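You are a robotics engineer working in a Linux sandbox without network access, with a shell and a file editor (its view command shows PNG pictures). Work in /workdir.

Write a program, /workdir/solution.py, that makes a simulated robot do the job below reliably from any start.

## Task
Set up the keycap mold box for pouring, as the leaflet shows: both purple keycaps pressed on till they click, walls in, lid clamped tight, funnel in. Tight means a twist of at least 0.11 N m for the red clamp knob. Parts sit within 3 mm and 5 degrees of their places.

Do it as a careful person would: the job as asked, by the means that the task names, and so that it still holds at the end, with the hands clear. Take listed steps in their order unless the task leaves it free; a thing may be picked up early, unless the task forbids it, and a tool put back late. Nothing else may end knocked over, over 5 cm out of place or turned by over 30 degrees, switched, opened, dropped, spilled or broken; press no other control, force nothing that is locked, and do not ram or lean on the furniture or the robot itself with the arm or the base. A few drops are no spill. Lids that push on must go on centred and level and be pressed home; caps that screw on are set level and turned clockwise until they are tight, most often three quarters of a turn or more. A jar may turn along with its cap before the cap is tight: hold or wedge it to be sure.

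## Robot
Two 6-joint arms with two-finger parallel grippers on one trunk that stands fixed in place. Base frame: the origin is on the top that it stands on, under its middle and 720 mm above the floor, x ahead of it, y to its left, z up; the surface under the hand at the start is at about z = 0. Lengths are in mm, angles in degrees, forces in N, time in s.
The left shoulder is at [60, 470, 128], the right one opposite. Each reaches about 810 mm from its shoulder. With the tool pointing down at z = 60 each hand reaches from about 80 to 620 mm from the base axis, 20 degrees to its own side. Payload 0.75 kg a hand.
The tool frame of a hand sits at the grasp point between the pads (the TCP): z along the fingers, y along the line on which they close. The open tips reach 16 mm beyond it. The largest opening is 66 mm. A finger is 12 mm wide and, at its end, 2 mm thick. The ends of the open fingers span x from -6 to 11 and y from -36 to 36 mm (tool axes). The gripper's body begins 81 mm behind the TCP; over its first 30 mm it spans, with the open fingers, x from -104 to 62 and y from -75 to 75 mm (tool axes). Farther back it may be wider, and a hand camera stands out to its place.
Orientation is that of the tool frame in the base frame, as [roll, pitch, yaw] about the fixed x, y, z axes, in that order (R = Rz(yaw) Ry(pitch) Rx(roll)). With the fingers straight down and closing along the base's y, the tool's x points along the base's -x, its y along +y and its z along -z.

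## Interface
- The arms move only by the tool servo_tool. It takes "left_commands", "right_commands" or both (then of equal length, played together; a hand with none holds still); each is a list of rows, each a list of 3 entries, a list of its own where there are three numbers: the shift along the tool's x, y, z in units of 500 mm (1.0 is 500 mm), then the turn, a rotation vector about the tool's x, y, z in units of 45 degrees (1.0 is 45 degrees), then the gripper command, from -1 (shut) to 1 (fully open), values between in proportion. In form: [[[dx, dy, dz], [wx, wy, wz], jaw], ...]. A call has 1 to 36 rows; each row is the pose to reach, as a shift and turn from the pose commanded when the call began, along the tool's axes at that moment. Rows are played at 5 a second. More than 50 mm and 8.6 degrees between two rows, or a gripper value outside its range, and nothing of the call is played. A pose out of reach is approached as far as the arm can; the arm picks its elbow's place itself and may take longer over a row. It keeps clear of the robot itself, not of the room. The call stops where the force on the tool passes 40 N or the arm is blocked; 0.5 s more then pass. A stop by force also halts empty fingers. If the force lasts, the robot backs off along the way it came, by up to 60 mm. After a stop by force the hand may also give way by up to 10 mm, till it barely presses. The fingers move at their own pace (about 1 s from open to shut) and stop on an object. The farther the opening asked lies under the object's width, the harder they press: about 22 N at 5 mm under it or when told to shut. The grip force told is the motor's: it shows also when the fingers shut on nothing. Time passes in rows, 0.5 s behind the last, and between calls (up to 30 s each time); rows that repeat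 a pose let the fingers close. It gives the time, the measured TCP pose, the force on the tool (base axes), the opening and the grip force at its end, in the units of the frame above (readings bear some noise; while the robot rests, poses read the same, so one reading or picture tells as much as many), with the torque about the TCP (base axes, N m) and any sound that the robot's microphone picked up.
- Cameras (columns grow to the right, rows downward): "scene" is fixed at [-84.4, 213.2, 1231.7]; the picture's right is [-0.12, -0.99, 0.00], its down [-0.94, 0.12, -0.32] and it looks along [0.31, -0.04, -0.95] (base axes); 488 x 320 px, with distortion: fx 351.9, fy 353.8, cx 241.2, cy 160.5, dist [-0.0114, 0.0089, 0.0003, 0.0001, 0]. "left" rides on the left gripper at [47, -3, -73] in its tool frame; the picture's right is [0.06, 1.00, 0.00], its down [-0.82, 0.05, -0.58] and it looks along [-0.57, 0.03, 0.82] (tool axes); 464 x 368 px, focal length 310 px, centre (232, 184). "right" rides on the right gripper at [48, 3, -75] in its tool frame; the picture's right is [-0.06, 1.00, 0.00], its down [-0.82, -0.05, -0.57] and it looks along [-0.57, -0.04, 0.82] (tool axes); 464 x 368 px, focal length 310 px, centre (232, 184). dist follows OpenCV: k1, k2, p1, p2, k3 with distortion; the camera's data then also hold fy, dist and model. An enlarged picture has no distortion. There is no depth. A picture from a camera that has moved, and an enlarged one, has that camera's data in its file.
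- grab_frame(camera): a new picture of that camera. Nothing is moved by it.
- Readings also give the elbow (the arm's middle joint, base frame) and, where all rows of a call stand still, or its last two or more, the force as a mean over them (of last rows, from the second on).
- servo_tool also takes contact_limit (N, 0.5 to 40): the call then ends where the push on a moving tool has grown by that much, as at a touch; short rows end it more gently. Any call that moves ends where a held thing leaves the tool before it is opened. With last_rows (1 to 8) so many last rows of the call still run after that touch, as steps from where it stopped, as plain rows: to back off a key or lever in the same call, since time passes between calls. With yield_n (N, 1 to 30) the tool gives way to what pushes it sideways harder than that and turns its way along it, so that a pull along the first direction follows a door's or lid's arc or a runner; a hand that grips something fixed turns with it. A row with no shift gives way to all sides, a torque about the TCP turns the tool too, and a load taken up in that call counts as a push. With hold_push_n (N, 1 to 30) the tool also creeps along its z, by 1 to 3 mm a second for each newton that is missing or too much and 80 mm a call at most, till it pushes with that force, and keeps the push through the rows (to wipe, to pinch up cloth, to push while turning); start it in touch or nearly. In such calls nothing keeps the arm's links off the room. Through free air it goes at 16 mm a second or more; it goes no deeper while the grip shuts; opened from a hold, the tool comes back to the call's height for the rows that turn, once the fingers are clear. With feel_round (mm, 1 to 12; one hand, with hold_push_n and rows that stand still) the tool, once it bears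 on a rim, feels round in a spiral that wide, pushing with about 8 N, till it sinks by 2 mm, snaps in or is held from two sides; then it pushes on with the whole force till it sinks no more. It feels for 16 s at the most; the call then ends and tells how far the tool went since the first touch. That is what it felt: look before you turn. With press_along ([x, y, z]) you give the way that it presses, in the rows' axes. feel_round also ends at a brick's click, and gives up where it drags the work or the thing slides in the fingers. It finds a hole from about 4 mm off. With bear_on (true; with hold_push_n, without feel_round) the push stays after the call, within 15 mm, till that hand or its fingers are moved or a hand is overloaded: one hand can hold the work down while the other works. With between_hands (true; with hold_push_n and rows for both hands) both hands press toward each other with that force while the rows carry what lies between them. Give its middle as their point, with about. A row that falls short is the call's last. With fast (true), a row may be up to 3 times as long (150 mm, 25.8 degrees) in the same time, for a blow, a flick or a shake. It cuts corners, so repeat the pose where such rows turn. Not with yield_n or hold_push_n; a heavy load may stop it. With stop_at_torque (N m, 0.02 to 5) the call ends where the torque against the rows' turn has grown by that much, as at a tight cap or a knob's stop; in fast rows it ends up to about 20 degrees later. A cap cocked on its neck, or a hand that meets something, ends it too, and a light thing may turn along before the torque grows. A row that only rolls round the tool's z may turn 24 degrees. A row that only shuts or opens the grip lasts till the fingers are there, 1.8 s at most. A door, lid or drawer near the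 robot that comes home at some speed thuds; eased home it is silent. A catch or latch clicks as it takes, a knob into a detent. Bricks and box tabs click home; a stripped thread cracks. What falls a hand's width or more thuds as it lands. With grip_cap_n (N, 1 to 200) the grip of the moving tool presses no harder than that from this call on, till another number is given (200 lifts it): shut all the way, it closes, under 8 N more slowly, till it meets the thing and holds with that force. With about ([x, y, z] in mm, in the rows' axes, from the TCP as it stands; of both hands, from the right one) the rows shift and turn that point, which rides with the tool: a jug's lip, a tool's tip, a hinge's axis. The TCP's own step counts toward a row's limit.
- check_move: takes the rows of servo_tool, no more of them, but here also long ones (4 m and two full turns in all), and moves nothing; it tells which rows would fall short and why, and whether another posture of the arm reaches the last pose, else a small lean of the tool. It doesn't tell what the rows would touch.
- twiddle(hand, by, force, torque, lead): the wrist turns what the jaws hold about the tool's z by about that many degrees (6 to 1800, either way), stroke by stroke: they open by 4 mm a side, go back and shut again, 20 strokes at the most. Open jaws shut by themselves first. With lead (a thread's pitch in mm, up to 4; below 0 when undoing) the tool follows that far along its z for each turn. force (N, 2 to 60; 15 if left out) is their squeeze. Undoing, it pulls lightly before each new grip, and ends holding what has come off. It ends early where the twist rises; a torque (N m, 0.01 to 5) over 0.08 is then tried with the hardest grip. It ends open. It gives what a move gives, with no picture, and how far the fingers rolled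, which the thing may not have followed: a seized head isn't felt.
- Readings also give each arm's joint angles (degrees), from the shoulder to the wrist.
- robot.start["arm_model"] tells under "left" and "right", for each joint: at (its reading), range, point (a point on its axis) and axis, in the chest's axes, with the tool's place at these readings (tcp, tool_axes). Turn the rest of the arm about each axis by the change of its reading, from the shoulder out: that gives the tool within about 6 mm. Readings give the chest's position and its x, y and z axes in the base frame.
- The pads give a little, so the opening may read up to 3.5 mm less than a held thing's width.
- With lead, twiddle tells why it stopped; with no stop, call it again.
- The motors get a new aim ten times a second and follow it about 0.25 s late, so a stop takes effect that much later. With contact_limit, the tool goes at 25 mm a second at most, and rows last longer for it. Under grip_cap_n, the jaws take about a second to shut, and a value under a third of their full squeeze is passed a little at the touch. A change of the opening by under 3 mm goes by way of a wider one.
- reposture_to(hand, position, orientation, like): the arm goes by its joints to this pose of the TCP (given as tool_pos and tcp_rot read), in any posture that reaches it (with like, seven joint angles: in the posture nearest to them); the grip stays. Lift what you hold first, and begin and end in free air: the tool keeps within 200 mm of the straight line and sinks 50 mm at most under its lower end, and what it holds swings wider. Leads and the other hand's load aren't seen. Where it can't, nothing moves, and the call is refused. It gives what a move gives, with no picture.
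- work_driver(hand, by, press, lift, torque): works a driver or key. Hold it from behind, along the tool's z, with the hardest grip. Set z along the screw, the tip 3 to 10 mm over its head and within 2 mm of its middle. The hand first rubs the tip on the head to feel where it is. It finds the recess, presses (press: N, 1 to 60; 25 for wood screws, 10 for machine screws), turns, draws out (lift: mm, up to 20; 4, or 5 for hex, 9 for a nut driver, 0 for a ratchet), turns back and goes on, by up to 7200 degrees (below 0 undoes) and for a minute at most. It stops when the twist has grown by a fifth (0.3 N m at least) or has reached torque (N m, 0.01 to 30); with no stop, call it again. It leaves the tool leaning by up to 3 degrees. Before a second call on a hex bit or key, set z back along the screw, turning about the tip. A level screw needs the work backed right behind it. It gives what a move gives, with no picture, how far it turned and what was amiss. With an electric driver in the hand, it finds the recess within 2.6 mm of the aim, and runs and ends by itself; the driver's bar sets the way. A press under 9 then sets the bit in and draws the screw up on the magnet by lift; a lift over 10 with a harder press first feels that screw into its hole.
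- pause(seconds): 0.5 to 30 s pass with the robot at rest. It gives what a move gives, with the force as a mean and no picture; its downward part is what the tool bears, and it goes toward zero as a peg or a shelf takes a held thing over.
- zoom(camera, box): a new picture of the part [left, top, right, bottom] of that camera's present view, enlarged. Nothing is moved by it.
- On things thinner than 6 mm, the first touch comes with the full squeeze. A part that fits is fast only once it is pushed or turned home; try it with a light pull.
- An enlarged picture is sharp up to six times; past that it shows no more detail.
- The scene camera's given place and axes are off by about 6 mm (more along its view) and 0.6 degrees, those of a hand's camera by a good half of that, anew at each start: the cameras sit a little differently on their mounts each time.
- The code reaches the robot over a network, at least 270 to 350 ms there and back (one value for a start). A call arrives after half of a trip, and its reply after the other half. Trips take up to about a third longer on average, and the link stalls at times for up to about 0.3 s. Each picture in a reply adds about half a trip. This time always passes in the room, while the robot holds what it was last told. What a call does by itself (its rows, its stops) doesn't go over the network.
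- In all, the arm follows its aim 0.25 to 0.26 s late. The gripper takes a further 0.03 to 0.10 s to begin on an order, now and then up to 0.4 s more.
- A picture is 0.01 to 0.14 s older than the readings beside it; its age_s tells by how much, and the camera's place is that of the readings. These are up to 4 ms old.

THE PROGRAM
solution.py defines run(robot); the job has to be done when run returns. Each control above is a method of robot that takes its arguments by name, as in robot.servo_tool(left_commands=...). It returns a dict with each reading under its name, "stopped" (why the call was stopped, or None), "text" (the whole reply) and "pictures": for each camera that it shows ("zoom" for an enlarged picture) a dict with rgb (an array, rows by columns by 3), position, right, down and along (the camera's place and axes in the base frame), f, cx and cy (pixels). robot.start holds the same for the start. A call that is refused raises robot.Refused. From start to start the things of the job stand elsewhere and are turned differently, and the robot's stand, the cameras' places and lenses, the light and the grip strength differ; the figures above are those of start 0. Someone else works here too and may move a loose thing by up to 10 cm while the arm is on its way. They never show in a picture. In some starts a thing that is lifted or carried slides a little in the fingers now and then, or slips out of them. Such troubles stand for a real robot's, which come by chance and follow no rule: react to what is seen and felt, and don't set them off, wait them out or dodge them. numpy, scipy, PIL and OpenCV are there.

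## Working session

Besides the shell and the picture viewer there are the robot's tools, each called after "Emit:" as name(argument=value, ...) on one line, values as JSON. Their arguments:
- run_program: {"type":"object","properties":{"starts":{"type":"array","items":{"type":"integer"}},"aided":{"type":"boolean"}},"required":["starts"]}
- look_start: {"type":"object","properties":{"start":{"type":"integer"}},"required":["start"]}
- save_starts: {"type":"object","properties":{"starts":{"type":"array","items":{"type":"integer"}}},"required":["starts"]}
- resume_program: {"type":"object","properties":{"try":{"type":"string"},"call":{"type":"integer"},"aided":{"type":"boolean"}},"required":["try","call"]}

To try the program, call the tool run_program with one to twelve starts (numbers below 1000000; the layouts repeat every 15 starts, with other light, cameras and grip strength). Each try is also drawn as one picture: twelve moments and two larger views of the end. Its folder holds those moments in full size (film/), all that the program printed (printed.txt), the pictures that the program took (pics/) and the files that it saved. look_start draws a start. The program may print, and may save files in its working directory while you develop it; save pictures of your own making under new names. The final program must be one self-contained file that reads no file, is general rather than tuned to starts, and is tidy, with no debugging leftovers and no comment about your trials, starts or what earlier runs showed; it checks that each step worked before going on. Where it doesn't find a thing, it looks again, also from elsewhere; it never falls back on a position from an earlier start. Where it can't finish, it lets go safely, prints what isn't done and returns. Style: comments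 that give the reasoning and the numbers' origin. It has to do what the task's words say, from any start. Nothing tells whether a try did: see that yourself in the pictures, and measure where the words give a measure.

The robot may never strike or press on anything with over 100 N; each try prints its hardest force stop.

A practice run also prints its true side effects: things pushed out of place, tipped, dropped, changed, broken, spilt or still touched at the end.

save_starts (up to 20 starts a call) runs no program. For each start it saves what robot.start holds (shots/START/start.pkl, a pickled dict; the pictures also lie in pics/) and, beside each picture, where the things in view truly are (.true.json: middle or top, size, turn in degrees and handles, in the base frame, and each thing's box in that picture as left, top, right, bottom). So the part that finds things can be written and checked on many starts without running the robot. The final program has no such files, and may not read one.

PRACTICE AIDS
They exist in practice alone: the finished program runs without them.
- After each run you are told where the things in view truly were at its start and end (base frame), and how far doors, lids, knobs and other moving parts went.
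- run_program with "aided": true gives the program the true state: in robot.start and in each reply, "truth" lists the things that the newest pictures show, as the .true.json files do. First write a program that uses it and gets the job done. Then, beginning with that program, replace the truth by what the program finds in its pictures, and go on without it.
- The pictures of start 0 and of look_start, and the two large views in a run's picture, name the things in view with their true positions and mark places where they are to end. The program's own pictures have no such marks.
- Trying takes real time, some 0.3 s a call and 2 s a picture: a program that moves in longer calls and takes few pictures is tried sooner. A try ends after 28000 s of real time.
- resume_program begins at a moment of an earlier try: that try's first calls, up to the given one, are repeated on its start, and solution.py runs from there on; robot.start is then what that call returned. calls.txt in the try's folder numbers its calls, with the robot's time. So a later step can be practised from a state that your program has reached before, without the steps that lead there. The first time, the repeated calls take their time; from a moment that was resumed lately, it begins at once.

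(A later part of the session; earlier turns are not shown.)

```bash
cd /workdir/dev; cat mock.py tools.py t4.py t2.py n.sh build.sh sheet.py; ls; ls ../runs
```

```text
"""Offline smoke test: python3 mock.py LAYOUT [drop=kindname:rest]. Crude kinematics and pictures, no physics."""
import sys,os
exec(open('/workdir/dev/lib.py').read())
COL={'keycap':(110,60,160),'long wall':(40,160,130),'short wall':(235,110,25),'lid':(240,240,240),'knob':(190,40,40),'funnel':(220,170,30)}
def render(cam,f,cx,cy,w,h,items):
    P=Picture(dict(rgb=np.zeros((h,w,3),np.uint8),f=f,cx=cx,cy=cy),cam)
    rays=P.ray(np.dstack(np.meshgrid(np.arange(w),np.arange(h)))).astype(np.float32)
    depth=np.full((h,w),1e9,np.float32); im=np.full((h,w,3),190,np.float32); L=unit([.45,.25,.85])
    for shape,T,col in items:
        eye=apply(inv(T),P.eye)
        for j,(pl,hull) in enumerate(zip(shape.solids,shape.hulls)):
            px=P.project(apply(T,hull)); lo=np.clip(px.min(0)-1,0,(w,h)).astype(int); hi=np.clip(px.max(0)+2,0,(w,h)).astype(int)
            if (hi<=lo).any(): continue
            c=np.s_[lo[1]:hi[1],lo[0]:hi[0]]; rate=rays[c]@(pl[:,:3]@T[:3,:3].T).T.astype(np.float32); room=(pl[:,3]+(.6 if len(pl)==6 and (len(shape.solids)<3 or j==0) else 0)-pl[:,:3]@eye).astype(np.float32)
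            t=room/np.where(abs(rate)<1e-9,1e-9,rate); en=np.where(rate<0,t,-1e9); k=en.argmax(2); en=en.max(2); m=(en>0)&(en<np.where(rate>=0,t,1e9).min(2))&(en<depth[c])
            depth[c][m]=en[m]; im[c][m]=np.array(col(j) if callable(col) else col)*(0.65+0.35*(pl[:,:3]@T[:3,:3].T@L)[k[m]])[:,None]
        for pl,rr in [(shape.outline(eye)[0],0)]:
            if shape is LEAF or shape in (LID.shape,KNOB.shape,FUNNEL.shape):
                q=apply(T,pl); px=np.round(P.project(q)).astype(int); ok=np.all((px>=0)&(px<(w,h)),1); px,q=px[ok],q[ok]
                ok=np.linalg.norm(q-P.eye,axis=1)<depth[px[:,1],px[:,0]]+3
                for p in px[ok]: im[max(p[1]-1,0):p[1]+1,max(p[0]-1,0):p[0]+1]*=0.75
    return dict(rgb=np.clip(im,0,255).astype(np.uint8),f=f,cx=cx,cy=cy,position=cam[:3,3],right=cam[:3,0],down=cam[:3,1],along=cam[:3,2])
class Mock:
    class Refused(Exception): pass
    def __init__(s,k,drop=None):
        global LEAF
        s.W=W=truth_job(k); LEAF=W.leaflet.shape; s.start=dict(W.robot.start); s.A={a.side:a for a in W.arms}; s.drop=drop; s.turned=0; s.n=0
        for a in W.arms: a.find_mount(s.start['pictures'][a.side]); a.cmd=a.chain.forward(a.aim); a.held=None; a.opening=66.
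        s.S=s.start['pictures']['scene']
    def items(s):
        W=s.W; it=[(W.board.shape,W.board.pose,(200,170,130)),(LEAF,W.leaflet.pose,(250,250,250)),(W.mold.shape,W.mold.pose,lambda j:(110,115,125) if j==0 else (200,200,200) if j in(1,11) else (25,25,25))]
        return it+[(t.shape,t.pose,COL[t.kind.name]) for t in W.loose]+[(hand_shape(round(a.opening)),a.pose,(30,30,30)) for a in W.arms]
    def shot(s,camera,box=None):
        d=s.start['pictures'][camera]; h,w=d['rgb'].shape[:2]; f,cx,cy=d['f'],d['cx'],d['cy']
        if box is not None: z=w/(box[2]-box[0]); f,cx,cy=f*z,(cx-box[0])*z,(cy-box[1])*z
        a=s.A.get(camera); out=render(given_camera(d) if a is None else a.pose@a.mount,f,cx,cy,w,h,s.items())
        if a: G=a.pose@a.given_mount; out.update(position=G[:3,3],right=G[:3,0],down=G[:3,1],along=G[:3,2])
        return out
    def grab_frame(s,camera): return dict(pictures={camera:s.shot(camera)})
    def zoom(s,camera,box): return dict(pictures={'zoom':s.shot(camera,box)})
    def servo_tool(s,left_commands=None,right_commands=None,**o):
        a=s.A['left' if left_commands else 'right']; rows=left_commands or right_commands; assert 1<=len(rows)<=36; C0=a.cmd; prev=np.eye(4); text=''; stop=None; W=s.W
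        for d,w,j in rows:
            D=pose(Rotation.from_rotvec(np.radians(np.array(w)*45)).as_matrix(),np.array(d)*500); dd,da=apart(D,prev); pure=dd<1e-6 and abs(w[0])+abs(w[1])<1e-9
            assert dd<=50 and da<=(24 if pure else 8.6) and -1<=j<=1,(dd,da); prev=D; a.cmd=C0@D; q=a.chain.inverse(a.cmd); q5=a.joints[5]
            a.joints=np.clip(a.joints,q-a.lag(q,1),q-a.lag(q,-1)); want=33*(j+1)
            if a.held:
                t,H,wd=a.held; t.pose=a.pose@H; rel=apply(inv(W.mold.pose),t.middle); low=W.height(t)
                for pl in t.kind.places:
                    if norm((rel-apply(pl,t.kind.middle))[:2])<4:
                        low=(rel-apply(pl,t.kind.middle))[2]-max(t.kind.seat-getattr(t,'turned',0)/360,0)
                        if t.kind is KEYCAP and low<-3 and not hasattr(t,'c'): t.c=1; text='sound: a click'
                        if t.kind is KNOB and pure:
                            t.turned=getattr(t,'turned',0)+q5-a.joints[5]
                            if t.turned>2160: a.joints[5]+=t.turned-2160; t.turned=2160; stop='torque' if o else None
                if low<0: a.joints=a.chain.inverse(shift(z=-low)@a.pose); t.pose=a.pose@H
                if want>wd: a.held=None
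                elif s.drop and s.drop[0] in t.kind.name and t.middle[2]>100:
                    spot=W.stations(t)[0].middle; t.pose=t.kind.resting(turn(EZ,40)@t.kind.rests[int(s.drop[1])].attitude,np.r_[spot[:2],7*(W.inside_board(spot)>0)]); s.drop=None; a.held=None; stop='the held thing left the tool'
            elif want<a.opening:
                for t in W.loose:
                    c=apply(inv(a.pose),t.corners); wd=np.ptp(c[:,1])+1
                    if norm(t.middle-apply(a.pose,(3,0,13)))<t.kind.radius and abs(c[:,1].mean())<5 and want<wd<a.opening+2: a.held=t,shift(y=-(c[:,1].max()+c[:,1].min())/2)@inv(a.pose)@t.pose,wd
            a.opening=a.held[2]-1.3 if a.held else want
            if stop: a.cmd=a.chain.forward(a.joints+a.lag(a.joints)); break
        r=dict(stopped=stop,text=text)
        for b in W.arms: r.update({b.side+'_tool_pos':b.pose[:3,3],b.side+'_tcp_rot':Rotation.from_matrix(b.pose[:3,:3]).as_euler('xyz',degrees=True),b.side+'_gripper_width':b.opening,b.side+'_grip_force':30,b.side+'_wrist_force':[0,0,0],b.side+'_torque':[0,0,0]})
        return r
M=Mock(int(sys.argv[1]),sys.argv[2].split(':') if len(sys.argv)>2 else None)
d=f'/tmp/mock{sys.argv[1]}'; os.system(f'rm -rf {d}; mkdir {d}'); os.chdir(d)
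import runpy; t0=time.time(); runpy.run_path('/workdir/solution.py')['run'](M); print('\ntime',round(time.time()-t0))
for t in M.W.loose: print(t.kind.name,apply(inv(M.W.mold.pose),t.middle).round(1),end=' ')
import pickle, json, glob, os, sys
def draw(pic, items, scale=1, others=()):
    im=cv2.resize(pic.rgb,None,fx=scale,fy=scale,interpolation=cv2.INTER_CUBIC).copy()
    for k,(shape,T) in enumerate(items):
        pl,px,ac,to,rim,_=visible_edges(shape,T,pic,others)
        for p,r in zip(px,rim):
            cv2.circle(im,tuple(np.round(((p+0.5)*scale-0.5)*16).astype(int)),14,[(0,255,0),(255,255,0),(255,0,255),(0,255,255)][k%4] if r else (0,160,255),-1,cv2.LINE_AA,4)
    return im
def save(name,im): cv2.imwrite(name,im[:,:,::-1])
def loadpic(path):
    d=json.load(open(path+'.json')); d['rgb']=cv2.imread(path+'.png')[:,:,::-1].copy(); return d
def shape_fit(make, g, free, obs, paint=None, rounds=3, verbose=True, reach=1.0):
    """obs: list of [picture, T, others]; fits shape parameters and poses together"""
    g=dict(g)
    for it in range(rounds):
        sh=make(**g); rows=[]; rhs=[]; n=len(obs); scores=[]
        for k,o in enumerate(obs):
            pic=o[0]; others=o[2]; spread=o[4]
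            f=fit(sh,o[1],pic,reach,np.minimum(spread,[3,3,.3,1,1,3]) if spread[2]<1 else spread,paint=paint,others=others); o[1]=T=f.pose; scores.append(round(f.score,2))
            E=visible_edges(sh,T,pic,others,paint is not None); pl,px,ac,to,rim,_=E
            pr=max(3,0.6*reach*pic.scale(T[:3,3]))
            off,me=edge_candidates(pic,E,pr,paint)
            b=me*np.exp(-.5*(off/(0.5*pr))**2); j=b.argmax(1); w=b[np.arange(len(j)),j]*np.where(rim,1,.3); d=off[np.arange(len(j)),j]; d[w<1e-3]=0
            J=np.zeros((len(pl),6*n+len(free)))
            for a in range(6):
                s=np.zeros(6); s[a]=1e-3 if a<3 else 1e-5
                J[:,6*k+a]=np.sum((pic.project(apply(nudge(T,s),pl))-px)*ac,1)/s[a]
            from scipy.spatial import cKDTree
            eye=apply(inv(T),pic.eye)
            for a,name in enumerate(free):
                g2=dict(g); g2[name]+=0.01
                p2,t2=make(**g2).outline(eye)[:2]; dist,idx=cKDTree(p2).query(pl)
                J[:,6*n+a]=np.where(dist<0.05,np.sum((pic.project(apply(T,p2[idx]))-px)*ac,1)/0.01,0)
            rows.append(J*np.sqrt(w)[:,None]); rhs.append(d*np.sqrt(w))
        J=np.vstack(rows); r=np.concatenate(rhs); W=np.concatenate([4/np.r_[o[4][:3],np.radians(o[4][3:])]**2 for o in obs]+[[1.0]*len(free)]); H=J.T@J+np.diag(W); x=np.linalg.solve(H,J.T@r+W*np.concatenate([difference(o[3],o[1]) for o in obs]+[[0]*len(free)]))
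        for k,o in enumerate(obs): o[1]=nudge(o[1],x[6*k:6*k+6])
        for a,name in enumerate(free): g[name]+=x[6*n+a]
        if verbose: print(scores,'rms',round(float(np.std(r-J@x)),2),{k:round(float(g[k]),2) for k in free})
    sd=np.sqrt(np.diag(np.linalg.inv(H)))[6*n:]
    if verbose: print('sd',dict(zip(free,sd.round(2).tolist())))
    return g
def vload(run,k):
    d=pickle.load(open(glob.glob(f'/workdir/runs/{run}*/v{k:03d}.pkl')[0],'rb')); p=Picture(d['pic'])
    if d['tool'] is not None: p.blockers=[(hand_shape(round(min(d['opening'],66))),d['tool'])]
    return p,d
def hsv(c):
    r,g,b=np.moveaxis(np.asarray(c,np.float32),-1,0); hi=np.maximum(np.maximum(r,g),b); lo=np.minimum(np.minimum(r,g),b)
    return np.degrees(np.arctan2(3**.5*(g-b),2*r-g-b))%360,(hi-lo)/(hi+10),hi
def note(*a): pass
def show(*a): pass
def truth_job(k):
    """a Job for layout k with the true poses"""
    S=pickle.load(open(f'/workdir/shots/{k}/start.pkl','rb'))
    class R: start=S
    J=Job(R); tr={}
    for f in glob.glob(f'/workdir/shots/{k}/**/*.true.json',recursive=True):
        d=json.load(open(f)); d=d if isinstance(d,list) else [v for v in d.values() if isinstance(v,list)][0]
        for a in d: tr[(a['name'],tuple(a['centre']))]=a
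    for a in tr.values():
        n=a['name']; c=a['centre']; 
        if 'leaflet' in n: J.leaflet=Thing(leaflet_shape(),shift(c[0],c[1],0)@turn(EZ,a['yaw']))
        elif 'board' in n: J.board=Thing(board_shape(),shift(c[0],c[1],0)@turn(EZ,a['yaw']))
        elif 'box base' in n: J.mold=Thing(base_shape(),shift(c[0],c[1],c[2]-33)@turn(EZ,a['yaw']))
        for kind in KINDS:
            if NAMES[kind.name] in n:
                att=turn(EZ,a['yaw'])@(turn(EX,63) if a['tilt']>50 else np.eye(4))
                J.loose.append(Thing(kind.shape,kind.resting(att,np.array([c[0],c[1],a['foot_top_z'][0] if a['tilt']<50 else 7*(c[2]>18)])),kind))
    if J.board is None: w=[t for t in J.loose if t.kind is LONG_WALL]; m=np.mean([t.middle for t in w],0); J.board=Thing(board_shape(),shift(m[0]-32.5,m[1]-230,0)@turn(EZ,-90))
    return J
exec(open('/workdir/dev/lib.py').read())
def level_obs(kind,L):
    out=[]
    for run,k,lv in L:
        p,d=vload('016_start%d'%run,k); T=d['items'][0]
        if lv is None: out.append([p,T,(),T,(2,2,3,2,2,3)])
        else: T=on_ray(kind,kind.levelled(T),p,p.project(apply(T,kind.middle)),lv); out.append([p,T,(),T,(3,3,.5,.3,.3,5)])
    return out
def keycap(a,h,taper,bevel,r,dome):
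    s=Shape(0.5); s.box(a,a,0,h,taper=taper,bevel=bevel); s.ring(r,h,(1,0.3),(0,-1)); sl=np.radians([0,22.5,45,67.5,89]); s.lathe(np.c_[r*np.cos(sl),h+dome*np.sin(sl)]); return s
def knob(r,rt,hole,h,rb):
    s=Shape(0.6); s.lathe([(r,0.5),(r,h-0.8)]); s.ring(rb,0.5,(1,0),(0,-1)); s.ring(rt,h,(1,0),(0,1)); s.ring(hole,h,(0,1),(-1,0)); return s
def wall(L):
    def make(a,b,h,bevel):
        s=Shape(2,20); s.box(L/2+a,b,0,h,bevel=bevel); return s
    return make
def lid(a,b,h,bevel,rs,rc):
    s=Shape(1.0); s.box(a,b,0,h,bevel=bevel)
    for x,r in ((68,rs),(-68,rs),(30,1.4),(-30,1.4),(0,rc)): s.ring(r,h,(0,1),(-1,0),at=(x,0))
    return s
def funnel(R,Ri,zc,rt,zt):
    s=Shape(0.8); s.lathe([(5.2,0),(5.2,11)]); s.lathe([(12,11),(12,13),(R,zc),(R,42)],solid=False)
    for a in range(0,360,30): s.solid(np.array([apply(turn(EZ,a+b),(r,0,z)) for b in (0,30) for r,z in ((rt*1.04,11),(12,11),(12,13),(R,zc),(R,42),(Ri*1.04,42),(rt*1.04,zt))]))
    s.ring(5.2,0,(1,0),(0,-1)); s.ring(12,11,(1,0),(0,-1)); s.ring(R,42,(1,0),(0,1)); s.ring(Ri,42,(0,1),(-1,0)); s.ring(R,zc,(1,0),(1,-.5)); s.ring(rt,zt,(-1,0),(-1,1)); return s
jobs=dict(
 keycap=(KEYCAP,keycap,dict(a=9,h=9.8,taper=1,bevel=.8,r=6.1,dome=5.2),[(1,2,0),(4,2,0),(4,9,7),(2,2,0),(1,3,None),(4,3,None),(4,10,None),(2,3,None)],None),
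 knob=(KNOB,knob,dict(r=12.7,rt=12.4,hole=3.3,h=14,rb=12.7),[(1,52,7),(1,61,7),(4,63,7),(2,72,7),(1,53,None),(1,62,None),(4,64,None),(2,73,None)],['r','rt','hole','rb']),
 long=(LONG_WALL,wall(81),dict(a=0,b=2.5,h=34,bevel=.7),[(1,11,7),(1,19,7),(4,18,7),(4,29,7),(2,9,7),(1,12,None),(1,20,None),(4,19,None),(4,30,None)],['a','b','bevel']),
 short=(SHORT_WALL,wall(41),dict(a=0,b=2.5,h=34,bevel=.7),[(1,30,7),(1,39,7),(4,38,7),(4,47,7),(2,40,7),(1,31,None),(1,40,None),(4,39,None),(4,48,None)],['a','b','bevel']),
 lid=(LID,lid,dict(a=79,b=28,h=6,bevel=.7,rs=3.6,rc=6.7),[(1,46,15),(4,55,15),(2,67,15),(1,45,15),(4,54,15),(1,47,None),(4,56,None),(2,68,None)],['a','b','rs','rc']),
 funnel=(FUNNEL,funnel,dict(R=21,Ri=19.5,zc=31,rt=3.8,zt=13),[(1,70,7),(4,77,0),(1,71,None),(4,78,None)],None))
ims=[]
for name in sys.argv[1:]:
    kind,make,g,L,free=jobs[name]; obs=level_obs(kind,L); print(name)
    g=shape_fit(make,g,free or list(g),obs,kind.paint,rounds=5,verbose=False,reach=1.2); g=shape_fit(make,g,free or list(g),obs,kind.paint,rounds=1)
    print([round(float(o[1][2,3]-o[3][2,3]),1) for o in obs])
    ims+=[draw(o[0],[(make(**g),o[1])]) for o in (obs[0],obs[-1])]
while len(ims)%3: ims.append(ims[0]*0)
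save('/workdir/pics/t.png',np.vstack([np.hstack(ims[i:i+3]) for i in range(0,len(ims),3)]))
exec(open('/workdir/dev/lib.py').read())
for k in map(int,sys.argv[1:]):
    J=truth_job(k); out=[]
    if J.board is None or J.mold is None or J.leaflet is None: print(k,'missing'); continue
    for kind in KINDS:
        for place in kind.places:
            c=[t for t in J.loose if t.kind is kind]
            if c:
                t0=time.time(); p=J.plan(c[0],place); J.loose.remove(c[0])
                out.append(f"{kind.name[:5]}:"+(f"{p.arm.side[0]}{p.cost:.1f}/{180-tilt(p.pick):.0f}{'S' if p.station else ''}" if p else 'NONE')+(f"({time.time()-t0:.0f}s)" if time.time()-t0>1.5 else ''))
            else: out.append('?')
            J.mold.shape.add(kind.shape,place)
    print(k,*out,flush=True)
#!/bin/bash
# n.sh run from to [grep -v pattern]
awk -v a=$2 -v b=$3 '$1>=a && $1<=b' /workdir/runs/$1*/notes.txt | sed 's/np.float64//g; s/  */ /g; s/\[ /[/g; s/ \]/]/g' | grep -Ev "${4:-^$}" | cut -c1-150
#!/bin/bash
# build.sh extra... : library modules + extras -> solution.py
cd /workdir/dev
python3 - "$@" <<'P'
import sys,glob
parts=[open(f).read().strip('\n') for f in sorted(glob.glob('p[0-9]*.py'))+sys.argv[1:]]
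open('/workdir/solution.py','w').write('\n\n\n'.join(parts)+'\n')
P
python3 -m pyflakes /workdir/solution.py 2>/dev/null | head; python3 -c "import ast;ast.parse(open('/workdir/solution.py').read())"
import sys,cv2,glob,numpy as np
run=glob.glob('/workdir/runs/'+sys.argv[1])[0]; cols=3; ims=[]
for a in sys.argv[2:]:
    if a.startswith('c'): cols=int(a[1:]); continue
    lo,hi=(a.split('-')+[a])[:2]
    for k in range(int(lo),int(hi)+1):
        im=cv2.imread(f'{run}/v{k:03d}.jpg')
        if im is not None: ims.append(im)
w=min(696,1500//cols); h=w*368//464; ims=[cv2.resize(i,(w,h),interpolation=cv2.INTER_AREA) for i in ims]
while len(ims)%cols: ims.append(ims[0]*0)
cv2.imwrite('/workdir/pics/sheet.png',np.vstack([np.hstack(ims[i:i+cols]) for i in range(0,len(ims),cols)]))
a2.py
a3.pkl
a3.py
a3b.py
a3c.py
a4.py
a5.py
a6.py
a7.py
a8.py
a9.py
ba0.py
build.sh
exp1.py
exp2.py
exp3.py
exp4.py
exp5.py
exp6.py
exp7.py
exp8.py
exp_common.py
kin0.py
lib.py
mock.py
mounts.pkl
n.sh
p0_head.py
p1_geometry.py
p2_shape.py
p3_models.py
p4_fit.py
p4a_kinds.py
p4b_find.py
p5_chain.py
p6_arm.py
p7_bench.py
p8_job.py
p9_job.py
rec.py
sheet.py
t1.py
t2.py
t3.py
t4.py
t_base.py
t_base2.py
t_fing.py
t_fing2.py
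t_parts.py
t_survey.py
tools.py
002_start1
003_start0
004_start1
005_start1
006_start1
007_start0
007_start12
007_start15
008_start1
008_start2
009_start1
009_start4
010_start1
010_start13
010_start2
011_start0
011_start1
011_start2
011_start3
011_start4
011_start5
011_start6
011_start7
012_start1
012_start8
013_start1
014_start1
015_start1
015_start2
015_start4
016_start1
016_start2
016_start4
```

```bash
cd /workdir/dev; grep -n "=====\|TROUBLE" ../runs/016_start4/notes.txt | head -40; grep -n "=====\|TROUBLE" ../runs/016_start2/notes.txt | head -40; cat lib.py
```

```text
4:37 ===== keycap
36:70 ===== keycap
76:114 ===== long wall
117:158 ===== long wall
126:164 TROUBLE the long wall isn't where it was
167:210 ===== short wall
208:254 ===== short wall
244:292 ===== lid
328:385 TROUBLE the lid doesn't go in
329:397 TROUBLE no grasp takes the lid to its place
330:397 TROUBLE no grasp takes the lid to its place
331:397 TROUBLE no grasp takes the lid to its place
332:397 ===== knob
350:414 TROUBLE the mold isn't where it was
366:432 TROUBLE the mold isn't where it was
368:446 TROUBLE the knob isn't where it was
370:459 TROUBLE the knob isn't where it was
371:459 ===== knob
373:472 TROUBLE the knob isn't where it was
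375:485 TROUBLE the knob isn't where it was
377:498 TROUBLE the knob isn't where it was
379:511 TROUBLE the knob isn't where it was
380:511 ===== funnel
396:528 TROUBLE the mold isn't where it was
4:37 ===== keycap
34:69 ===== keycap
35:80 TROUBLE no keycap is to be seen
36:90 TROUBLE no keycap is to be seen
37:100 TROUBLE no keycap is to be seen
38:110 TROUBLE no keycap is to be seen
39:110 ===== long wall
157:220 TROUBLE the long wall doesn't go in
198:265 ===== long wall
200:268 TROUBLE the long wall isn't where it was
202:281 TROUBLE the long wall isn't where it was
204:294 TROUBLE the long wall isn't where it was
206:307 TROUBLE the long wall isn't where it was
207:307 ===== short wall
248:352 ===== short wall
359:455 TROUBLE the short wall doesn't go in
363:469 TROUBLE no grasp takes the short wall to its place
364:469 TROUBLE no grasp takes the short wall to its place
365:469 TROUBLE no grasp takes the short wall to its place
366:469 ===== lid
395:497 TROUBLE the mold isn't where it was
396:509 TROUBLE no grasp takes the lid to its place
397:509 TROUBLE no grasp takes the lid to its place
398:509 TROUBLE no grasp takes the lid to its place
399:509 ===== knob
415:526 TROUBLE the mold isn't where it was
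439:556 TROUBLE the mold isn't where it was
441:572 TROUBLE the knob isn't where it was
443:585 TROUBLE the knob isn't where it was
444:585 ===== knob
446:598 TROUBLE the knob isn't where it was
448:611 TROUBLE the knob isn't where it was
450:624 TROUBLE the knob isn't where it was
452:637 TROUBLE the knob isn't where it was
453:637 ===== funnel
454:637 TROUBLE no grasp takes the funnel to its place
455:637 TROUBLE no grasp takes the funnel to its place
456:637 TROUBLE no grasp takes the funnel to its place
457:637 TROUBLE no grasp takes the funnel to its place
import glob
for f in sorted(glob.glob('/workdir/dev/p[0-9]*.py'))+['/workdir/dev/rec.py','/workdir/dev/tools.py']: exec(compile(open(f).read(),f,'exec'))
def mosaic(k):
    d=pickle.load(open(glob.glob(f'/workdir/runs/0*_start{k}/tiles.pkl')[0],'rb')); t=d['tiles']
    m=dict(t[0][0]); m['rgb']=np.vstack([np.hstack([x['rgb'] for x in row]) for row in t]); return m,d
```

```bash
cd /workdir/dev; ./n.sh 016_start4 114 400 "level|free" | cut -c1-140
```

```text
114 after 0.82 0.78 262 [-0.05 -0.42 -1.42 -0. -0.03 -0.02]
114 v016 after
114 ===== long wall
116 v017 long wall [0.74, (0.72)]
120 v018 close 1.00
120 pick long wall left 0.8 lean 0.0 tilt 0.0 height -0.13 [-0.81 4.59 8.71 2.28 2.98 0.48] station False
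120 TRUE [280.0, 370.0, 24.0] -90.0 0 est-true [-5.34 -1.24 -0.13]
125 at [0.05 0.26 0.28 -0.01 -0.07 0.05]
126 grip 3.5 33.2 [-0.25 0.37 -0.01 -0.01 -0.07 0.05]
129 in hand 0.96 163 [-1.02 -0.01 0.79 -0.04 -0.3 -0.16]
129 v019 held
131 in hand 0.99 163 [-0.9 -0. 0.67 -0.02 -0.16 -0.17]
131 mold 0.91 736 [0.16 0.18 -1.38 -0.12 -0.06 -0.27]
131 v020 both 0.91
137 in hand 0.99 164 [-0.15 -0. 0.17 -0.01 -0.22 0.01]
137 mold 0.91 703 [-0.35 -0.28 0.42 0.06 0.06 0.31]
137 v021 both 0.91
137 lined up [1.56 36.14]
137 TRUE rel [-1.47 24.29 67.] yaw 0.0 tilt 0 base [307.0, 119.0, 40.0] 6.0 0 est rel [-1.53 23.97 67.14]
143 in hand 1.0 164 [0.03 0. 0.04 -0. -0.09 -0.01]
143 mold 0.9 682 [0.25 -0.24 -0.22 -0.01 0.04 -0.14]
143 v022 both 0.90
143 lined up [1.77 36.21]
143 TRUE rel [-0.37 25.18 67.] yaw 0.0 tilt 0 base [307.0, 119.0, 40.0] 6.0 0 est rel [-0.57 25.44 67.21]
149 in hand 0.99 165 [-0.11 0. 0.1 -0. -0.1 0.]
149 mold 0.92 650 [0.01 0.08 -0.23 0.14 -0.02 -0.15]
149 v023 both 0.92
149 lined up [0.71 36.54]
149 TRUE rel [0.52 24.08 68.] yaw 0.0 tilt 0 base [307.0, 119.0, 40.0] 6.0 0 est rel [0.07 24.6 67.54]
150 down 28.0 0 [0.44 23.37] [0.6, 0.0, 4.1] []
150 TRUE rel [0.52 24.08 54.] yaw 0.0 tilt 0 base [307.0, 119.0, 40.0] 6.0 0 est rel [0.18 24.32 54.37]
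151 down -1.0 0 [0.8 -0.27] [-1.3, 2.1, 19.3] []
151 TRUE rel [0.42 23.08 31.] yaw 0.0 tilt 0 base [307.0, 119.0, 40.0] 6.0 0 est rel [-0.13 23.4 30.73]
152 in hand 0.93 165 [-0.01 -0. -0.18 0.01 -0.14 -0.09]
152 mold 0.81 665 [-0.19 -0.47 0.35 -0.05 0.13 -0.2]
152 v024 both 0.81
152 in [0.75 -0.23]
158 after 0.87 0.89 196 [0.08 -0.2 -0.26 0.48 -0.03 0.13]
158 v025 after
158 ===== long wall
160 v026 long wall [0.9]
164 v027 close 0.91
164 pick long wall left 0.8 lean 0.2 tilt 0.2 height -0.13 [-0.41 -9.48 9.63 8. 1.6 0.46] station False
164 TRUE [335.0, 370.0, 24.0] -90.0 0 est-true [-5.51 -4.53 -0.13]
164 TROUBLE the long wall isn't where it was
168 v028 long wall [0.93]
172 v029 close 0.99
172 pick long wall left 0.6 lean 0.0 tilt 0.0 height -0.09 [0.5 -0.17 0.04 -0. -0. 0.01] station False
172 TRUE [335.0, 370.0, 24.0] -90.0 0 est-true [-5.21 -4.68 -0.09]
177 at [0.64 -0.55 -0.46 -0.09 0.01 0.21]
178 grip 3.8 32.4 [0.01 -1.08 -1.37 0.33 0.06 -0.19]
181 in hand 0.95 175 [-0.95 0.02 0.25 0.04 -0.43 -0.37]
181 v030 held
183 in hand 0.99 165 [-0.99 -0.02 0.84 -0.06 0.22 -0.12]
183 mold 0.86 1059 [-0.12 -0.01 -0.3 0.34 0.07 0.03]
183 v031 both 0.86
189 in hand 1.0 165 [-0.07 -0. 0.11 -0.01 0.02 -0.01]
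189 mold 0.82 977 [-0.28 0.07 0.33 0.24 0.15 0.06]
189 v032 both 0.82
189 lined up [1. 36.81]
189 TRUE rel [0.58 -23.19 67.] yaw -180.0 tilt 1 base [307.0, 118.0, 40.0] 6.0 0 est rel [-0.33 -23.07 67.81]
195 in hand 1.0 165 [0. 0. 0.02 0. 0.02 -0.]
195 mold 0.84 973 [-0.3 0.32 0.4 0.55 0.1 0.06]
195 v033 both 0.84
195 lined up [1.46 36.7]
195 TRUE rel [-0.42 -23.08 68.] yaw -180.0 tilt 1 base [307.0, 118.0, 40.0] 6.0 0 est rel [-0.55 -22.51 67.7]
201 in hand 1.0 164 [-0.05 0. 0.03 0. -0.02 0.]
201 mold 0.76 1009 [0.23 -0.16 -0.35 -0.29 0.08 0.07]
201 v034 both 0.76
201 lined up [1.05 36.92]
201 TRUE rel [-0.52 -24.08 67.] yaw -180.0 tilt 1 base [307.0, 118.0, 40.0] 6.0 0 est rel [-0.95 -24.35 67.92]
202 down 28.0 0 [0.41 23.33] [0.0, -1.3, 2.7] []
202 TRUE rel [0.58 -23.19 54.] yaw -180.0 tilt 1 base [307.0, 118.0, 40.0] 6.0 0 est rel [-0.28 -23.88 54.33]
203 down -1.0 0 [0.65 0.19] [0.0, -0.2, 15.4] []
203 TRUE rel [0.47 -24.18 31.] yaw -180.0 tilt 1 base [307.0, 118.0, 40.0] 6.0 0 est rel [-0.3 -24.49 31.19]
204 in hand 0.93 166 [-0.04 -0. -0.56 0. -0.25 0.07]
204 mold 0.62 835 [-0. -0.36 0.45 0.44 -0.2 0.01]
204 v035 both 0.62
204 in [0.42 0.5]
210 after 0.85 0.78 206 [0.21 -0.04 -0.73 0.1 -0.03 0.09]
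210 v036 after
210 ===== short wall
212 v037 short wall [(0.78), 0.93]
216 v038 close 0.96
216 pick short wall left 0.4 lean 0.01 tilt 0.01 height -0.07 [0.02 0.54 0.14 0.04 0.26 0.11] station False
216 TRUE [335.0, 277.0, 24.0] -90.0 0 est-true [-5.74 -1.53 -0.07]
221 at [-1. 0.77 -0.66 0.05 0.27 -0.06]
222 grip 3.8 33.0 [-1. 0.77 -0.76 0.05 0.27 -0.06]
225 in hand 0.96 147 [-1.06 0.08 0.86 0.08 0.46 -0.11]
225 v039 held
227 in hand 0.89 149 [-0.05 0.01 -0.1 -0.06 -0.47 -0.]
227 mold 0.84 1911 [-0.27 -1.01 0.44 -1.55 0.37 -0.11]
227 v040 both 0.84
233 in hand 0.92 134 [-0.22 -0.05 0.07 0.08 -0.52 -0.03]
233 mold 0.86 1437 [-0.44 -0.57 -0.2 -0.38 0.2 -0.02]
233 v041 both 0.86
233 lined up [1.52 36.68]
233 TRUE rel [44.49 2.36 68.] yaw -89.0 tilt 1 base [308.0, 118.0, 40.0] 6.0 0 est rel [44.51 1.35 67.68]
239 in hand 0.95 121 [-0.14 -0.07 0.06 0.14 -0.36 0.03]
239 mold 0.87 1423 [-0.12 -0.02 -0.04 -0.06 0.05 0.02]
239 v042 both 0.87
239 lined up [1.05 35.16]
239 TRUE rel [42.4 1.58 66.] yaw -90.0 tilt 1 base [308.0, 118.0, 40.0] 6.0 0 est rel [43.1 0.38 66.16]
245 in hand 0.95 118 [-0.12 -0. 0.05 -0. -0.24 0.01]
245 mold 0.88 1430 [0.23 -0.03 0.09 0.01 -0. 0.02]
245 v043 both 0.88
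245 lined up [1.03 35.78]
245 TRUE rel [42.4 1.58 67.] yaw -90.0 tilt 0 base [308.0, 118.0, 40.0] 6.0 0 est rel [43.24 0.72 66.78]
246 down 28.0 0 [0.72 23.08] [1.2, -0.5, 3.5] []
246 TRUE rel [43.29 0.48 54.] yaw -90.0 tilt 1 base [308.0, 118.0, 40.0] 6.0 0 est rel [43.61 -0.51 54.08]
247 down -1.0 0 [0.86 -0.7] [-0.6, 0.9, 16.6] []
247 TRUE rel [44.18 -0.62 31.] yaw -89.0 tilt 0 base [308.0, 118.0, 40.0] 6.0 0 est rel [43.81 -0.7 30.3]
248 in hand 0.44 122 [-0.11 0.02 0.03 0.04 0.05 -0.06]
248 mold 0.84 1054 [-0.42 0.05 0.1 0.05 0.26 -0.09]
248 v044 both 0.84
248 in [0.81 -0.5]
254 after 0.88 0.91 108 [0.1 -0.01 0.48 0.02 0.23 0.25]
254 v045 after
254 ===== short wall
256 v046 short wall [0.98]
260 v047 close 0.95
260 pick short wall left 0.3 lean 0.01 tilt 0.01 height -0.07 [-0.33 0.68 0. 0.03 -0. 0.16] station False
260 TRUE [280.0, 277.0, 24.0] -90.0 0 est-true [-5.91 -0.84 -0.07]
265 at [-1.27 -0.51 -0.65 0.25 0.37 -0.2]
266 grip 3.7 33.1 [-0.96 -0.3 -1.06 0.24 0.27 -0.3]
269 in hand 0.96 133 [-1.41 0.16 0.91 0.04 0.34 -0.01]
269 v048 held
271 in hand 0.92 124 [-0.19 -0.12 0.07 0.22 -0.47 0.07]
271 mold 0.81 2142 [0.49 0.07 0.58 0.64 -0.76 0.13]
271 v049 both 0.81
277 in hand 0.95 113 [-0.11 0.02 -0.02 -0.1 -0.57 -0.03]
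277 mold 0.83 1708 [-0.26 -0.15 0.09 -0.21 -0.14 -0.09]
277 v050 both 0.83
277 lined up [1.51 36.83]
277 TRUE rel [-45.07 1.72 68.] yaw -90.0 tilt 1 base [308.0, 118.0, 40.0] 6.0 0 est rel [-44.37 1.44 67.83]
283 in hand 0.92 105 [-0.3 0.01 0.1 -0.02 -0.48 -0.02]
283 mold 0.83 1724 [0.11 -0.04 -0.08 -0.02 -0.01 -0.]
283 v051 both 0.83
283 lined up [0.4 36.69]
283 TRUE rel [-44.18 0.62 68.] yaw -90.0 tilt 1 base [308.0, 118.0, 40.0] 6.0 0 est rel [-44.1 0.46 67.69]
284 down 28.0 0 [0.91 24.17] [0.3, -0.8, 4.7] []
284 TRUE rel [-44.28 -0.37 55.] yaw -90.0 tilt 0 base [308.0, 118.0, 40.0] 6.0 0 est rel [-44.15 -0.9 55.17]
285 down -1.0 0 [0.81 -0.38] [-1.4, 2.1, 17.3] []
285 TRUE rel [-44.28 -0.37 31.] yaw -90.0 tilt 0 base [308.0, 118.0, 40.0] 6.0 0 est rel [-44.52 -0.49 30.62]
286 in hand 0.53 107 [-0.05 0.09 -0.07 -0.02 0. -0.09]
286 mold 0.84 1120 [-0.07 -0.06 0.51 -0. -0.18 -0.14]
286 v052 both 0.84
286 in [0.41 -0.36]
292 after 0.85 0.92 108 [0.18 0.03 0.65 -0.06 0.42 -0.]
292 v053 after
292 ===== lid
294 v054 lid [0.98]
298 v055 close 0.94
298 pick lid left 1.1 lean 12.39 tilt 0.39 height 10.44 [-0.42 1.05 1.08 -0.06 -0.03 0.02] station False
298 TRUE [315.0, -63.0, 18.0] -90.0 0 est-true [-8.62 -3.43 2.99]
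303 at [-0.55 -0.75 -0.55 -0.02 0.25 -0.2]
304 grip 55.1 32.5 [-0.35 -0.65 -0.67 0.07 0.14 -0.18]
307 in hand 0.97 343 [-0.1 0.02 -0.67 0.14 -0.18 -0.01]
307 v056 held
309 in hand 0.89 342 [0.05 -0.03 0.02 -0.13 0.16 0.02]
309 mold 0.9 853 [2.33 3.76 -2.44 2.91 -1.21 -1.]
309 v057 both 0.90
314 lined up [0.54 23.25]
314 TRUE rel [0. 0. 70.] yaw -1.0 tilt 3 base [308.0, 118.0, 40.0] 6.0 0 est rel [0.38 -0.23 74.25]
315 down 13.0 0 [0.83 9.61] [-0.6, -2.3, 2.9] []
315 TRUE rel [0.99 -0.1 57.] yaw 0.0 tilt 3 base [308.0, 118.0, 40.0] 6.0 0 est rel [0.1 -0.32 60.61]
316 down -1.0 0 [2.82 3.83] [-3.9, 2.3, 17.2] []
316 TRUE rel [0.89 -1.1 51.] yaw 0.0 tilt 1 base [308.0, 118.0, 40.0] 6.0 0 est rel [-0.05 -1.79 54.83]
317 down -1.0 1.5 [3.02 3.71] [-4.7, 4.6, 16.1] []
317 TRUE rel [0.89 -1.1 51.] yaw 0.0 tilt 1 base [308.0, 118.0, 40.0] 6.0 0 est rel [0.1 -2.03 54.71]
318 down -1.0 3 [3.52 3.62] [-3.3, 2.2, 17.9] []
318 TRUE rel [1.88 -1.2 51.] yaw 0.0 tilt 1 base [308.0, 117.0, 40.0] 6.0 0 est rel [0.55 -2.53 54.62]
321 in hand 0.91 345 [0.04 -0.01 -0.44 0.22 3.13 -0.19]
321 mold 0.78 678 [0.15 -2.85 0.85 -0.61 0.01 0.96]
321 v058 both 0.78
326 lined up [0.5 22.65]
326 TRUE rel [-0.1 -0.99 70.] yaw 0.0 tilt 3 base [308.0, 117.0, 40.0] 6.0 0 est rel [0.19 0.22 73.65]
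327 down 13.0 0 [1.02 7.77] [0.2, 0.2, 3.4] []
327 TRUE rel [-0.1 -0.99 56.] yaw 0.0 tilt 3 base [308.0, 117.0, 40.0] 6.0 0 est rel [-0.88 -0.07 58.77]
328 down -1.0 0 [1.19 3.06] [-4.9, 5.1, 18.5] []
328 TRUE rel [-0.1 -0.99 51.] yaw 0.0 tilt 1 base [309.0, 117.0, 40.0] 6.0 0 est rel [-0.72 -0.61 54.06]
329 down -1.0 1.5 [1.31 2.94] [-6.1, 7.8, 16.8] []
329 TRUE rel [-0.1 -0.99 51.] yaw 0.0 tilt 1 base [309.0, 117.0, 40.0] 6.0 0 est rel [-0.38 -0.87 53.94]
330 down -1.0 3 [1.89 3.04] [-3.1, 4.4, 18.6] []
330 TRUE rel [0.89 -1.1 51.] yaw 0.0 tilt 1 base [309.0, 116.0, 40.0] 6.0 0 est rel [0.14 -1.59 54.04]
333 in hand 0.84 345 [0.18 0.01 -0.24 -0.01 3.09 0.03]
333 mold 0.91 525 [2.36 -4.18 -2.45 -3.7 -0.76 0.1]
333 v059 both 0.91
338 lined up [1.77 23.59]
338 TRUE rel [1.99 -0.21 69.] yaw 0.0 tilt 2 base [309.0, 116.0, 40.0] 6.0 0 est rel [1.46 -0.5 74.59]
343 lined up [1.32 22.02]
343 TRUE rel [0. 0. 67.] yaw 0.0 tilt 2 base [309.0, 116.0, 40.0] 6.0 0 est rel [-1.09 -0.39 73.02]
348 lined up [0.88 20.48]
348 TRUE rel [0.1 0.99 66.] yaw 0.0 tilt 2 base [309.0, 116.0, 40.0] 6.0 0 est rel [-0.6 0.52 71.48]
349 down 13.0 0 [0.65 7.92] [-0.7, -1.6, 3.8] []
349 TRUE rel [0.99 -0.1 53.] yaw 1.0 tilt 2 base [309.0, 116.0, 40.0] 6.0 0 est rel [-0.51 -0.11 58.92]
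350 down -1.0 0 [1.53 4.78] [-8.5, 6.5, 22.8] []
350 TRUE rel [0.89 -1.1 51.] yaw 0.0 tilt 1 base [309.0, 116.0, 40.0] 6.0 0 est rel [-0.72 -0.77 55.78]
351 down -1.0 1.5 [1.61 4.55] [-7.3, 6.5, 22.7] []
351 TRUE rel [1.88 -1.2 51.] yaw 0.0 tilt 1 base [309.0, 116.0, 40.0] 6.0 0 est rel [-0.55 -1.03 55.55]
352 down -1.0 3 [2.49 4.51] [-7.5, 6.6, 24.5] []
352 TRUE rel [0.89 -1.1 51.] yaw 0.0 tilt 1 base [310.0, 115.0, 40.0] 6.0 0 est rel [-0.41 -1.8 55.51]
355 in hand 0.94 348 [-0.34 0.19 -0.68 -1.43 3.18 0.58]
355 mold 0.76 697 [0.88 3.58 0.57 0.34 -0.1 -1.81]
355 v060 both 0.76
360 lined up [1.07 22.92]
360 TRUE rel [1.41 3.87 69.] yaw -1.0 tilt 2 base [310.0, 115.0, 40.0] 6.0 0 est rel [-0.08 -0.63 73.92]
365 lined up [1.27 22.87]
365 TRUE rel [1.31 2.88 69.] yaw -1.0 tilt 2 base [310.0, 115.0, 40.0] 6.0 0 est rel [0.25 -1.17 73.87]
370 lined up [1.22 22.82]
370 TRUE rel [1.52 4.87 69.] yaw -1.0 tilt 2 base [310.0, 115.0, 40.0] 6.0 0 est rel [0.93 0.59 73.82]
371 down 13.0 0 [6.02 22.58] [-5.5, 6.4, 22.3] []
371 TRUE rel [5.08 0.47 69.] yaw -2.0 tilt 3 base [310.0, 115.0, 40.0] 6.0 0 est rel [3.47 -4.28 73.58]
372 down 13.0 1.5 [6.48 22.64] [-4.6, 7.9, 20.2] []
372 TRUE rel [4.97 -0.52 69.] yaw -2.0 tilt 3 base [310.0, 115.0, 40.0] 6.0 0 est rel [3.77 -4.83 73.64]
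373 down 13.0 3 [8.86 22.4] [-1.3, -0.1, 24.0] []
373 TRUE rel [6.86 -1.73 69.] yaw -2.0 tilt 3 base [310.0, 115.0, 40.0] 6.0 0 est rel [5.41 -6.62 73.4]
376 in hand 0.95 356 [0.09 -0.05 -0.07 -0.31 4.1 0.14]
376 mold 0.86 656 [0.69 1.03 -0.47 3.69 0.65 0.89]
376 v061 both 0.86
381 lined up [0.54 23.58]
381 TRUE rel [3.09 0.68 69.] yaw -1.0 tilt 2 base [310.0, 115.0, 40.0] 6.0 0 est rel [0.34 -0.37 74.58]
382 down 13.0 0 [6.56 23.14] [-2.9, 1.0, 23.5] []
382 TRUE rel [6.65 -3.72 69.] yaw -1.0 tilt 0 base [310.0, 115.0, 40.0] 6.0 0 est rel [3.7 -4.75 74.14]
383 down 13.0 1.5 [7.3 23.13] [-2.2, 1.8, 22.2] []
383 TRUE rel [6.54 -4.71 69.] yaw -1.0 tilt 0 base [310.0, 115.0, 40.0] 6.0 0 est rel [4.1 -5.22 74.13]
384 down 13.0 3 [8.13 23.13] [-0.5, -2.4, 21.1] []
384 TRUE rel [6.54 -4.71 69.] yaw -1.0 tilt 0 base [311.0, 115.0, 40.0] 6.0 0 est rel [4.64 -5.85 74.13]
385 TROUBLE the lid doesn't go in
397 TROUBLE no grasp takes the lid to its place
397 TROUBLE no grasp takes the lid to its place
397 TROUBLE no grasp takes the lid to its place
397 ===== knob
399 v062 knob [0.81]
```

```bash
cd /workdir/dev; python3 sheet.py 016_start4 53 55-59 c3; grep -n calibrated ../runs/016_start*/notes.txt
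```

```text
../runs/016_start1/notes.txt:2:21 calibrated right 215 False 38 6 0.74 [-0.    0.07  0.02  0.01 -0.73  3.05] [313.3  -59.38  15.7 ] 0.05
../runs/016_start1/notes.txt:3:35 calibrated left 215 True 48 6 1.07 [ 0.   -0.1   0.57 -0.68  0.1   2.41] [240.76 151.21   6.56] 0.44
../runs/016_start2/notes.txt:2:24 calibrated right 215 False 43 6 1.44 [ 0.01 -0.27 -0.24 -3.78 -2.07 -0.5 ] [315.95 -54.05  15.72] 0.8
../runs/016_start2/notes.txt:3:37 calibrated left 215 True 49 6 0.81 [-0.    0.05 -0.13  0.48 -1.07  2.52] [279.66 138.8    6.91] 0.13
../runs/016_start4/notes.txt:2:24 calibrated right 215 False 36 6 0.97 [ 0.01 -0.26  0.21 -0.61  0.23  3.44] [311.93 -61.56  15.55] 0.49
../runs/016_start4/notes.txt:3:37 calibrated left 215 True 45 6 1.03 [ 0.   -0.22  0.46  1.41  0.8   5.29] [299.73 116.3    7.72] 0.26
```

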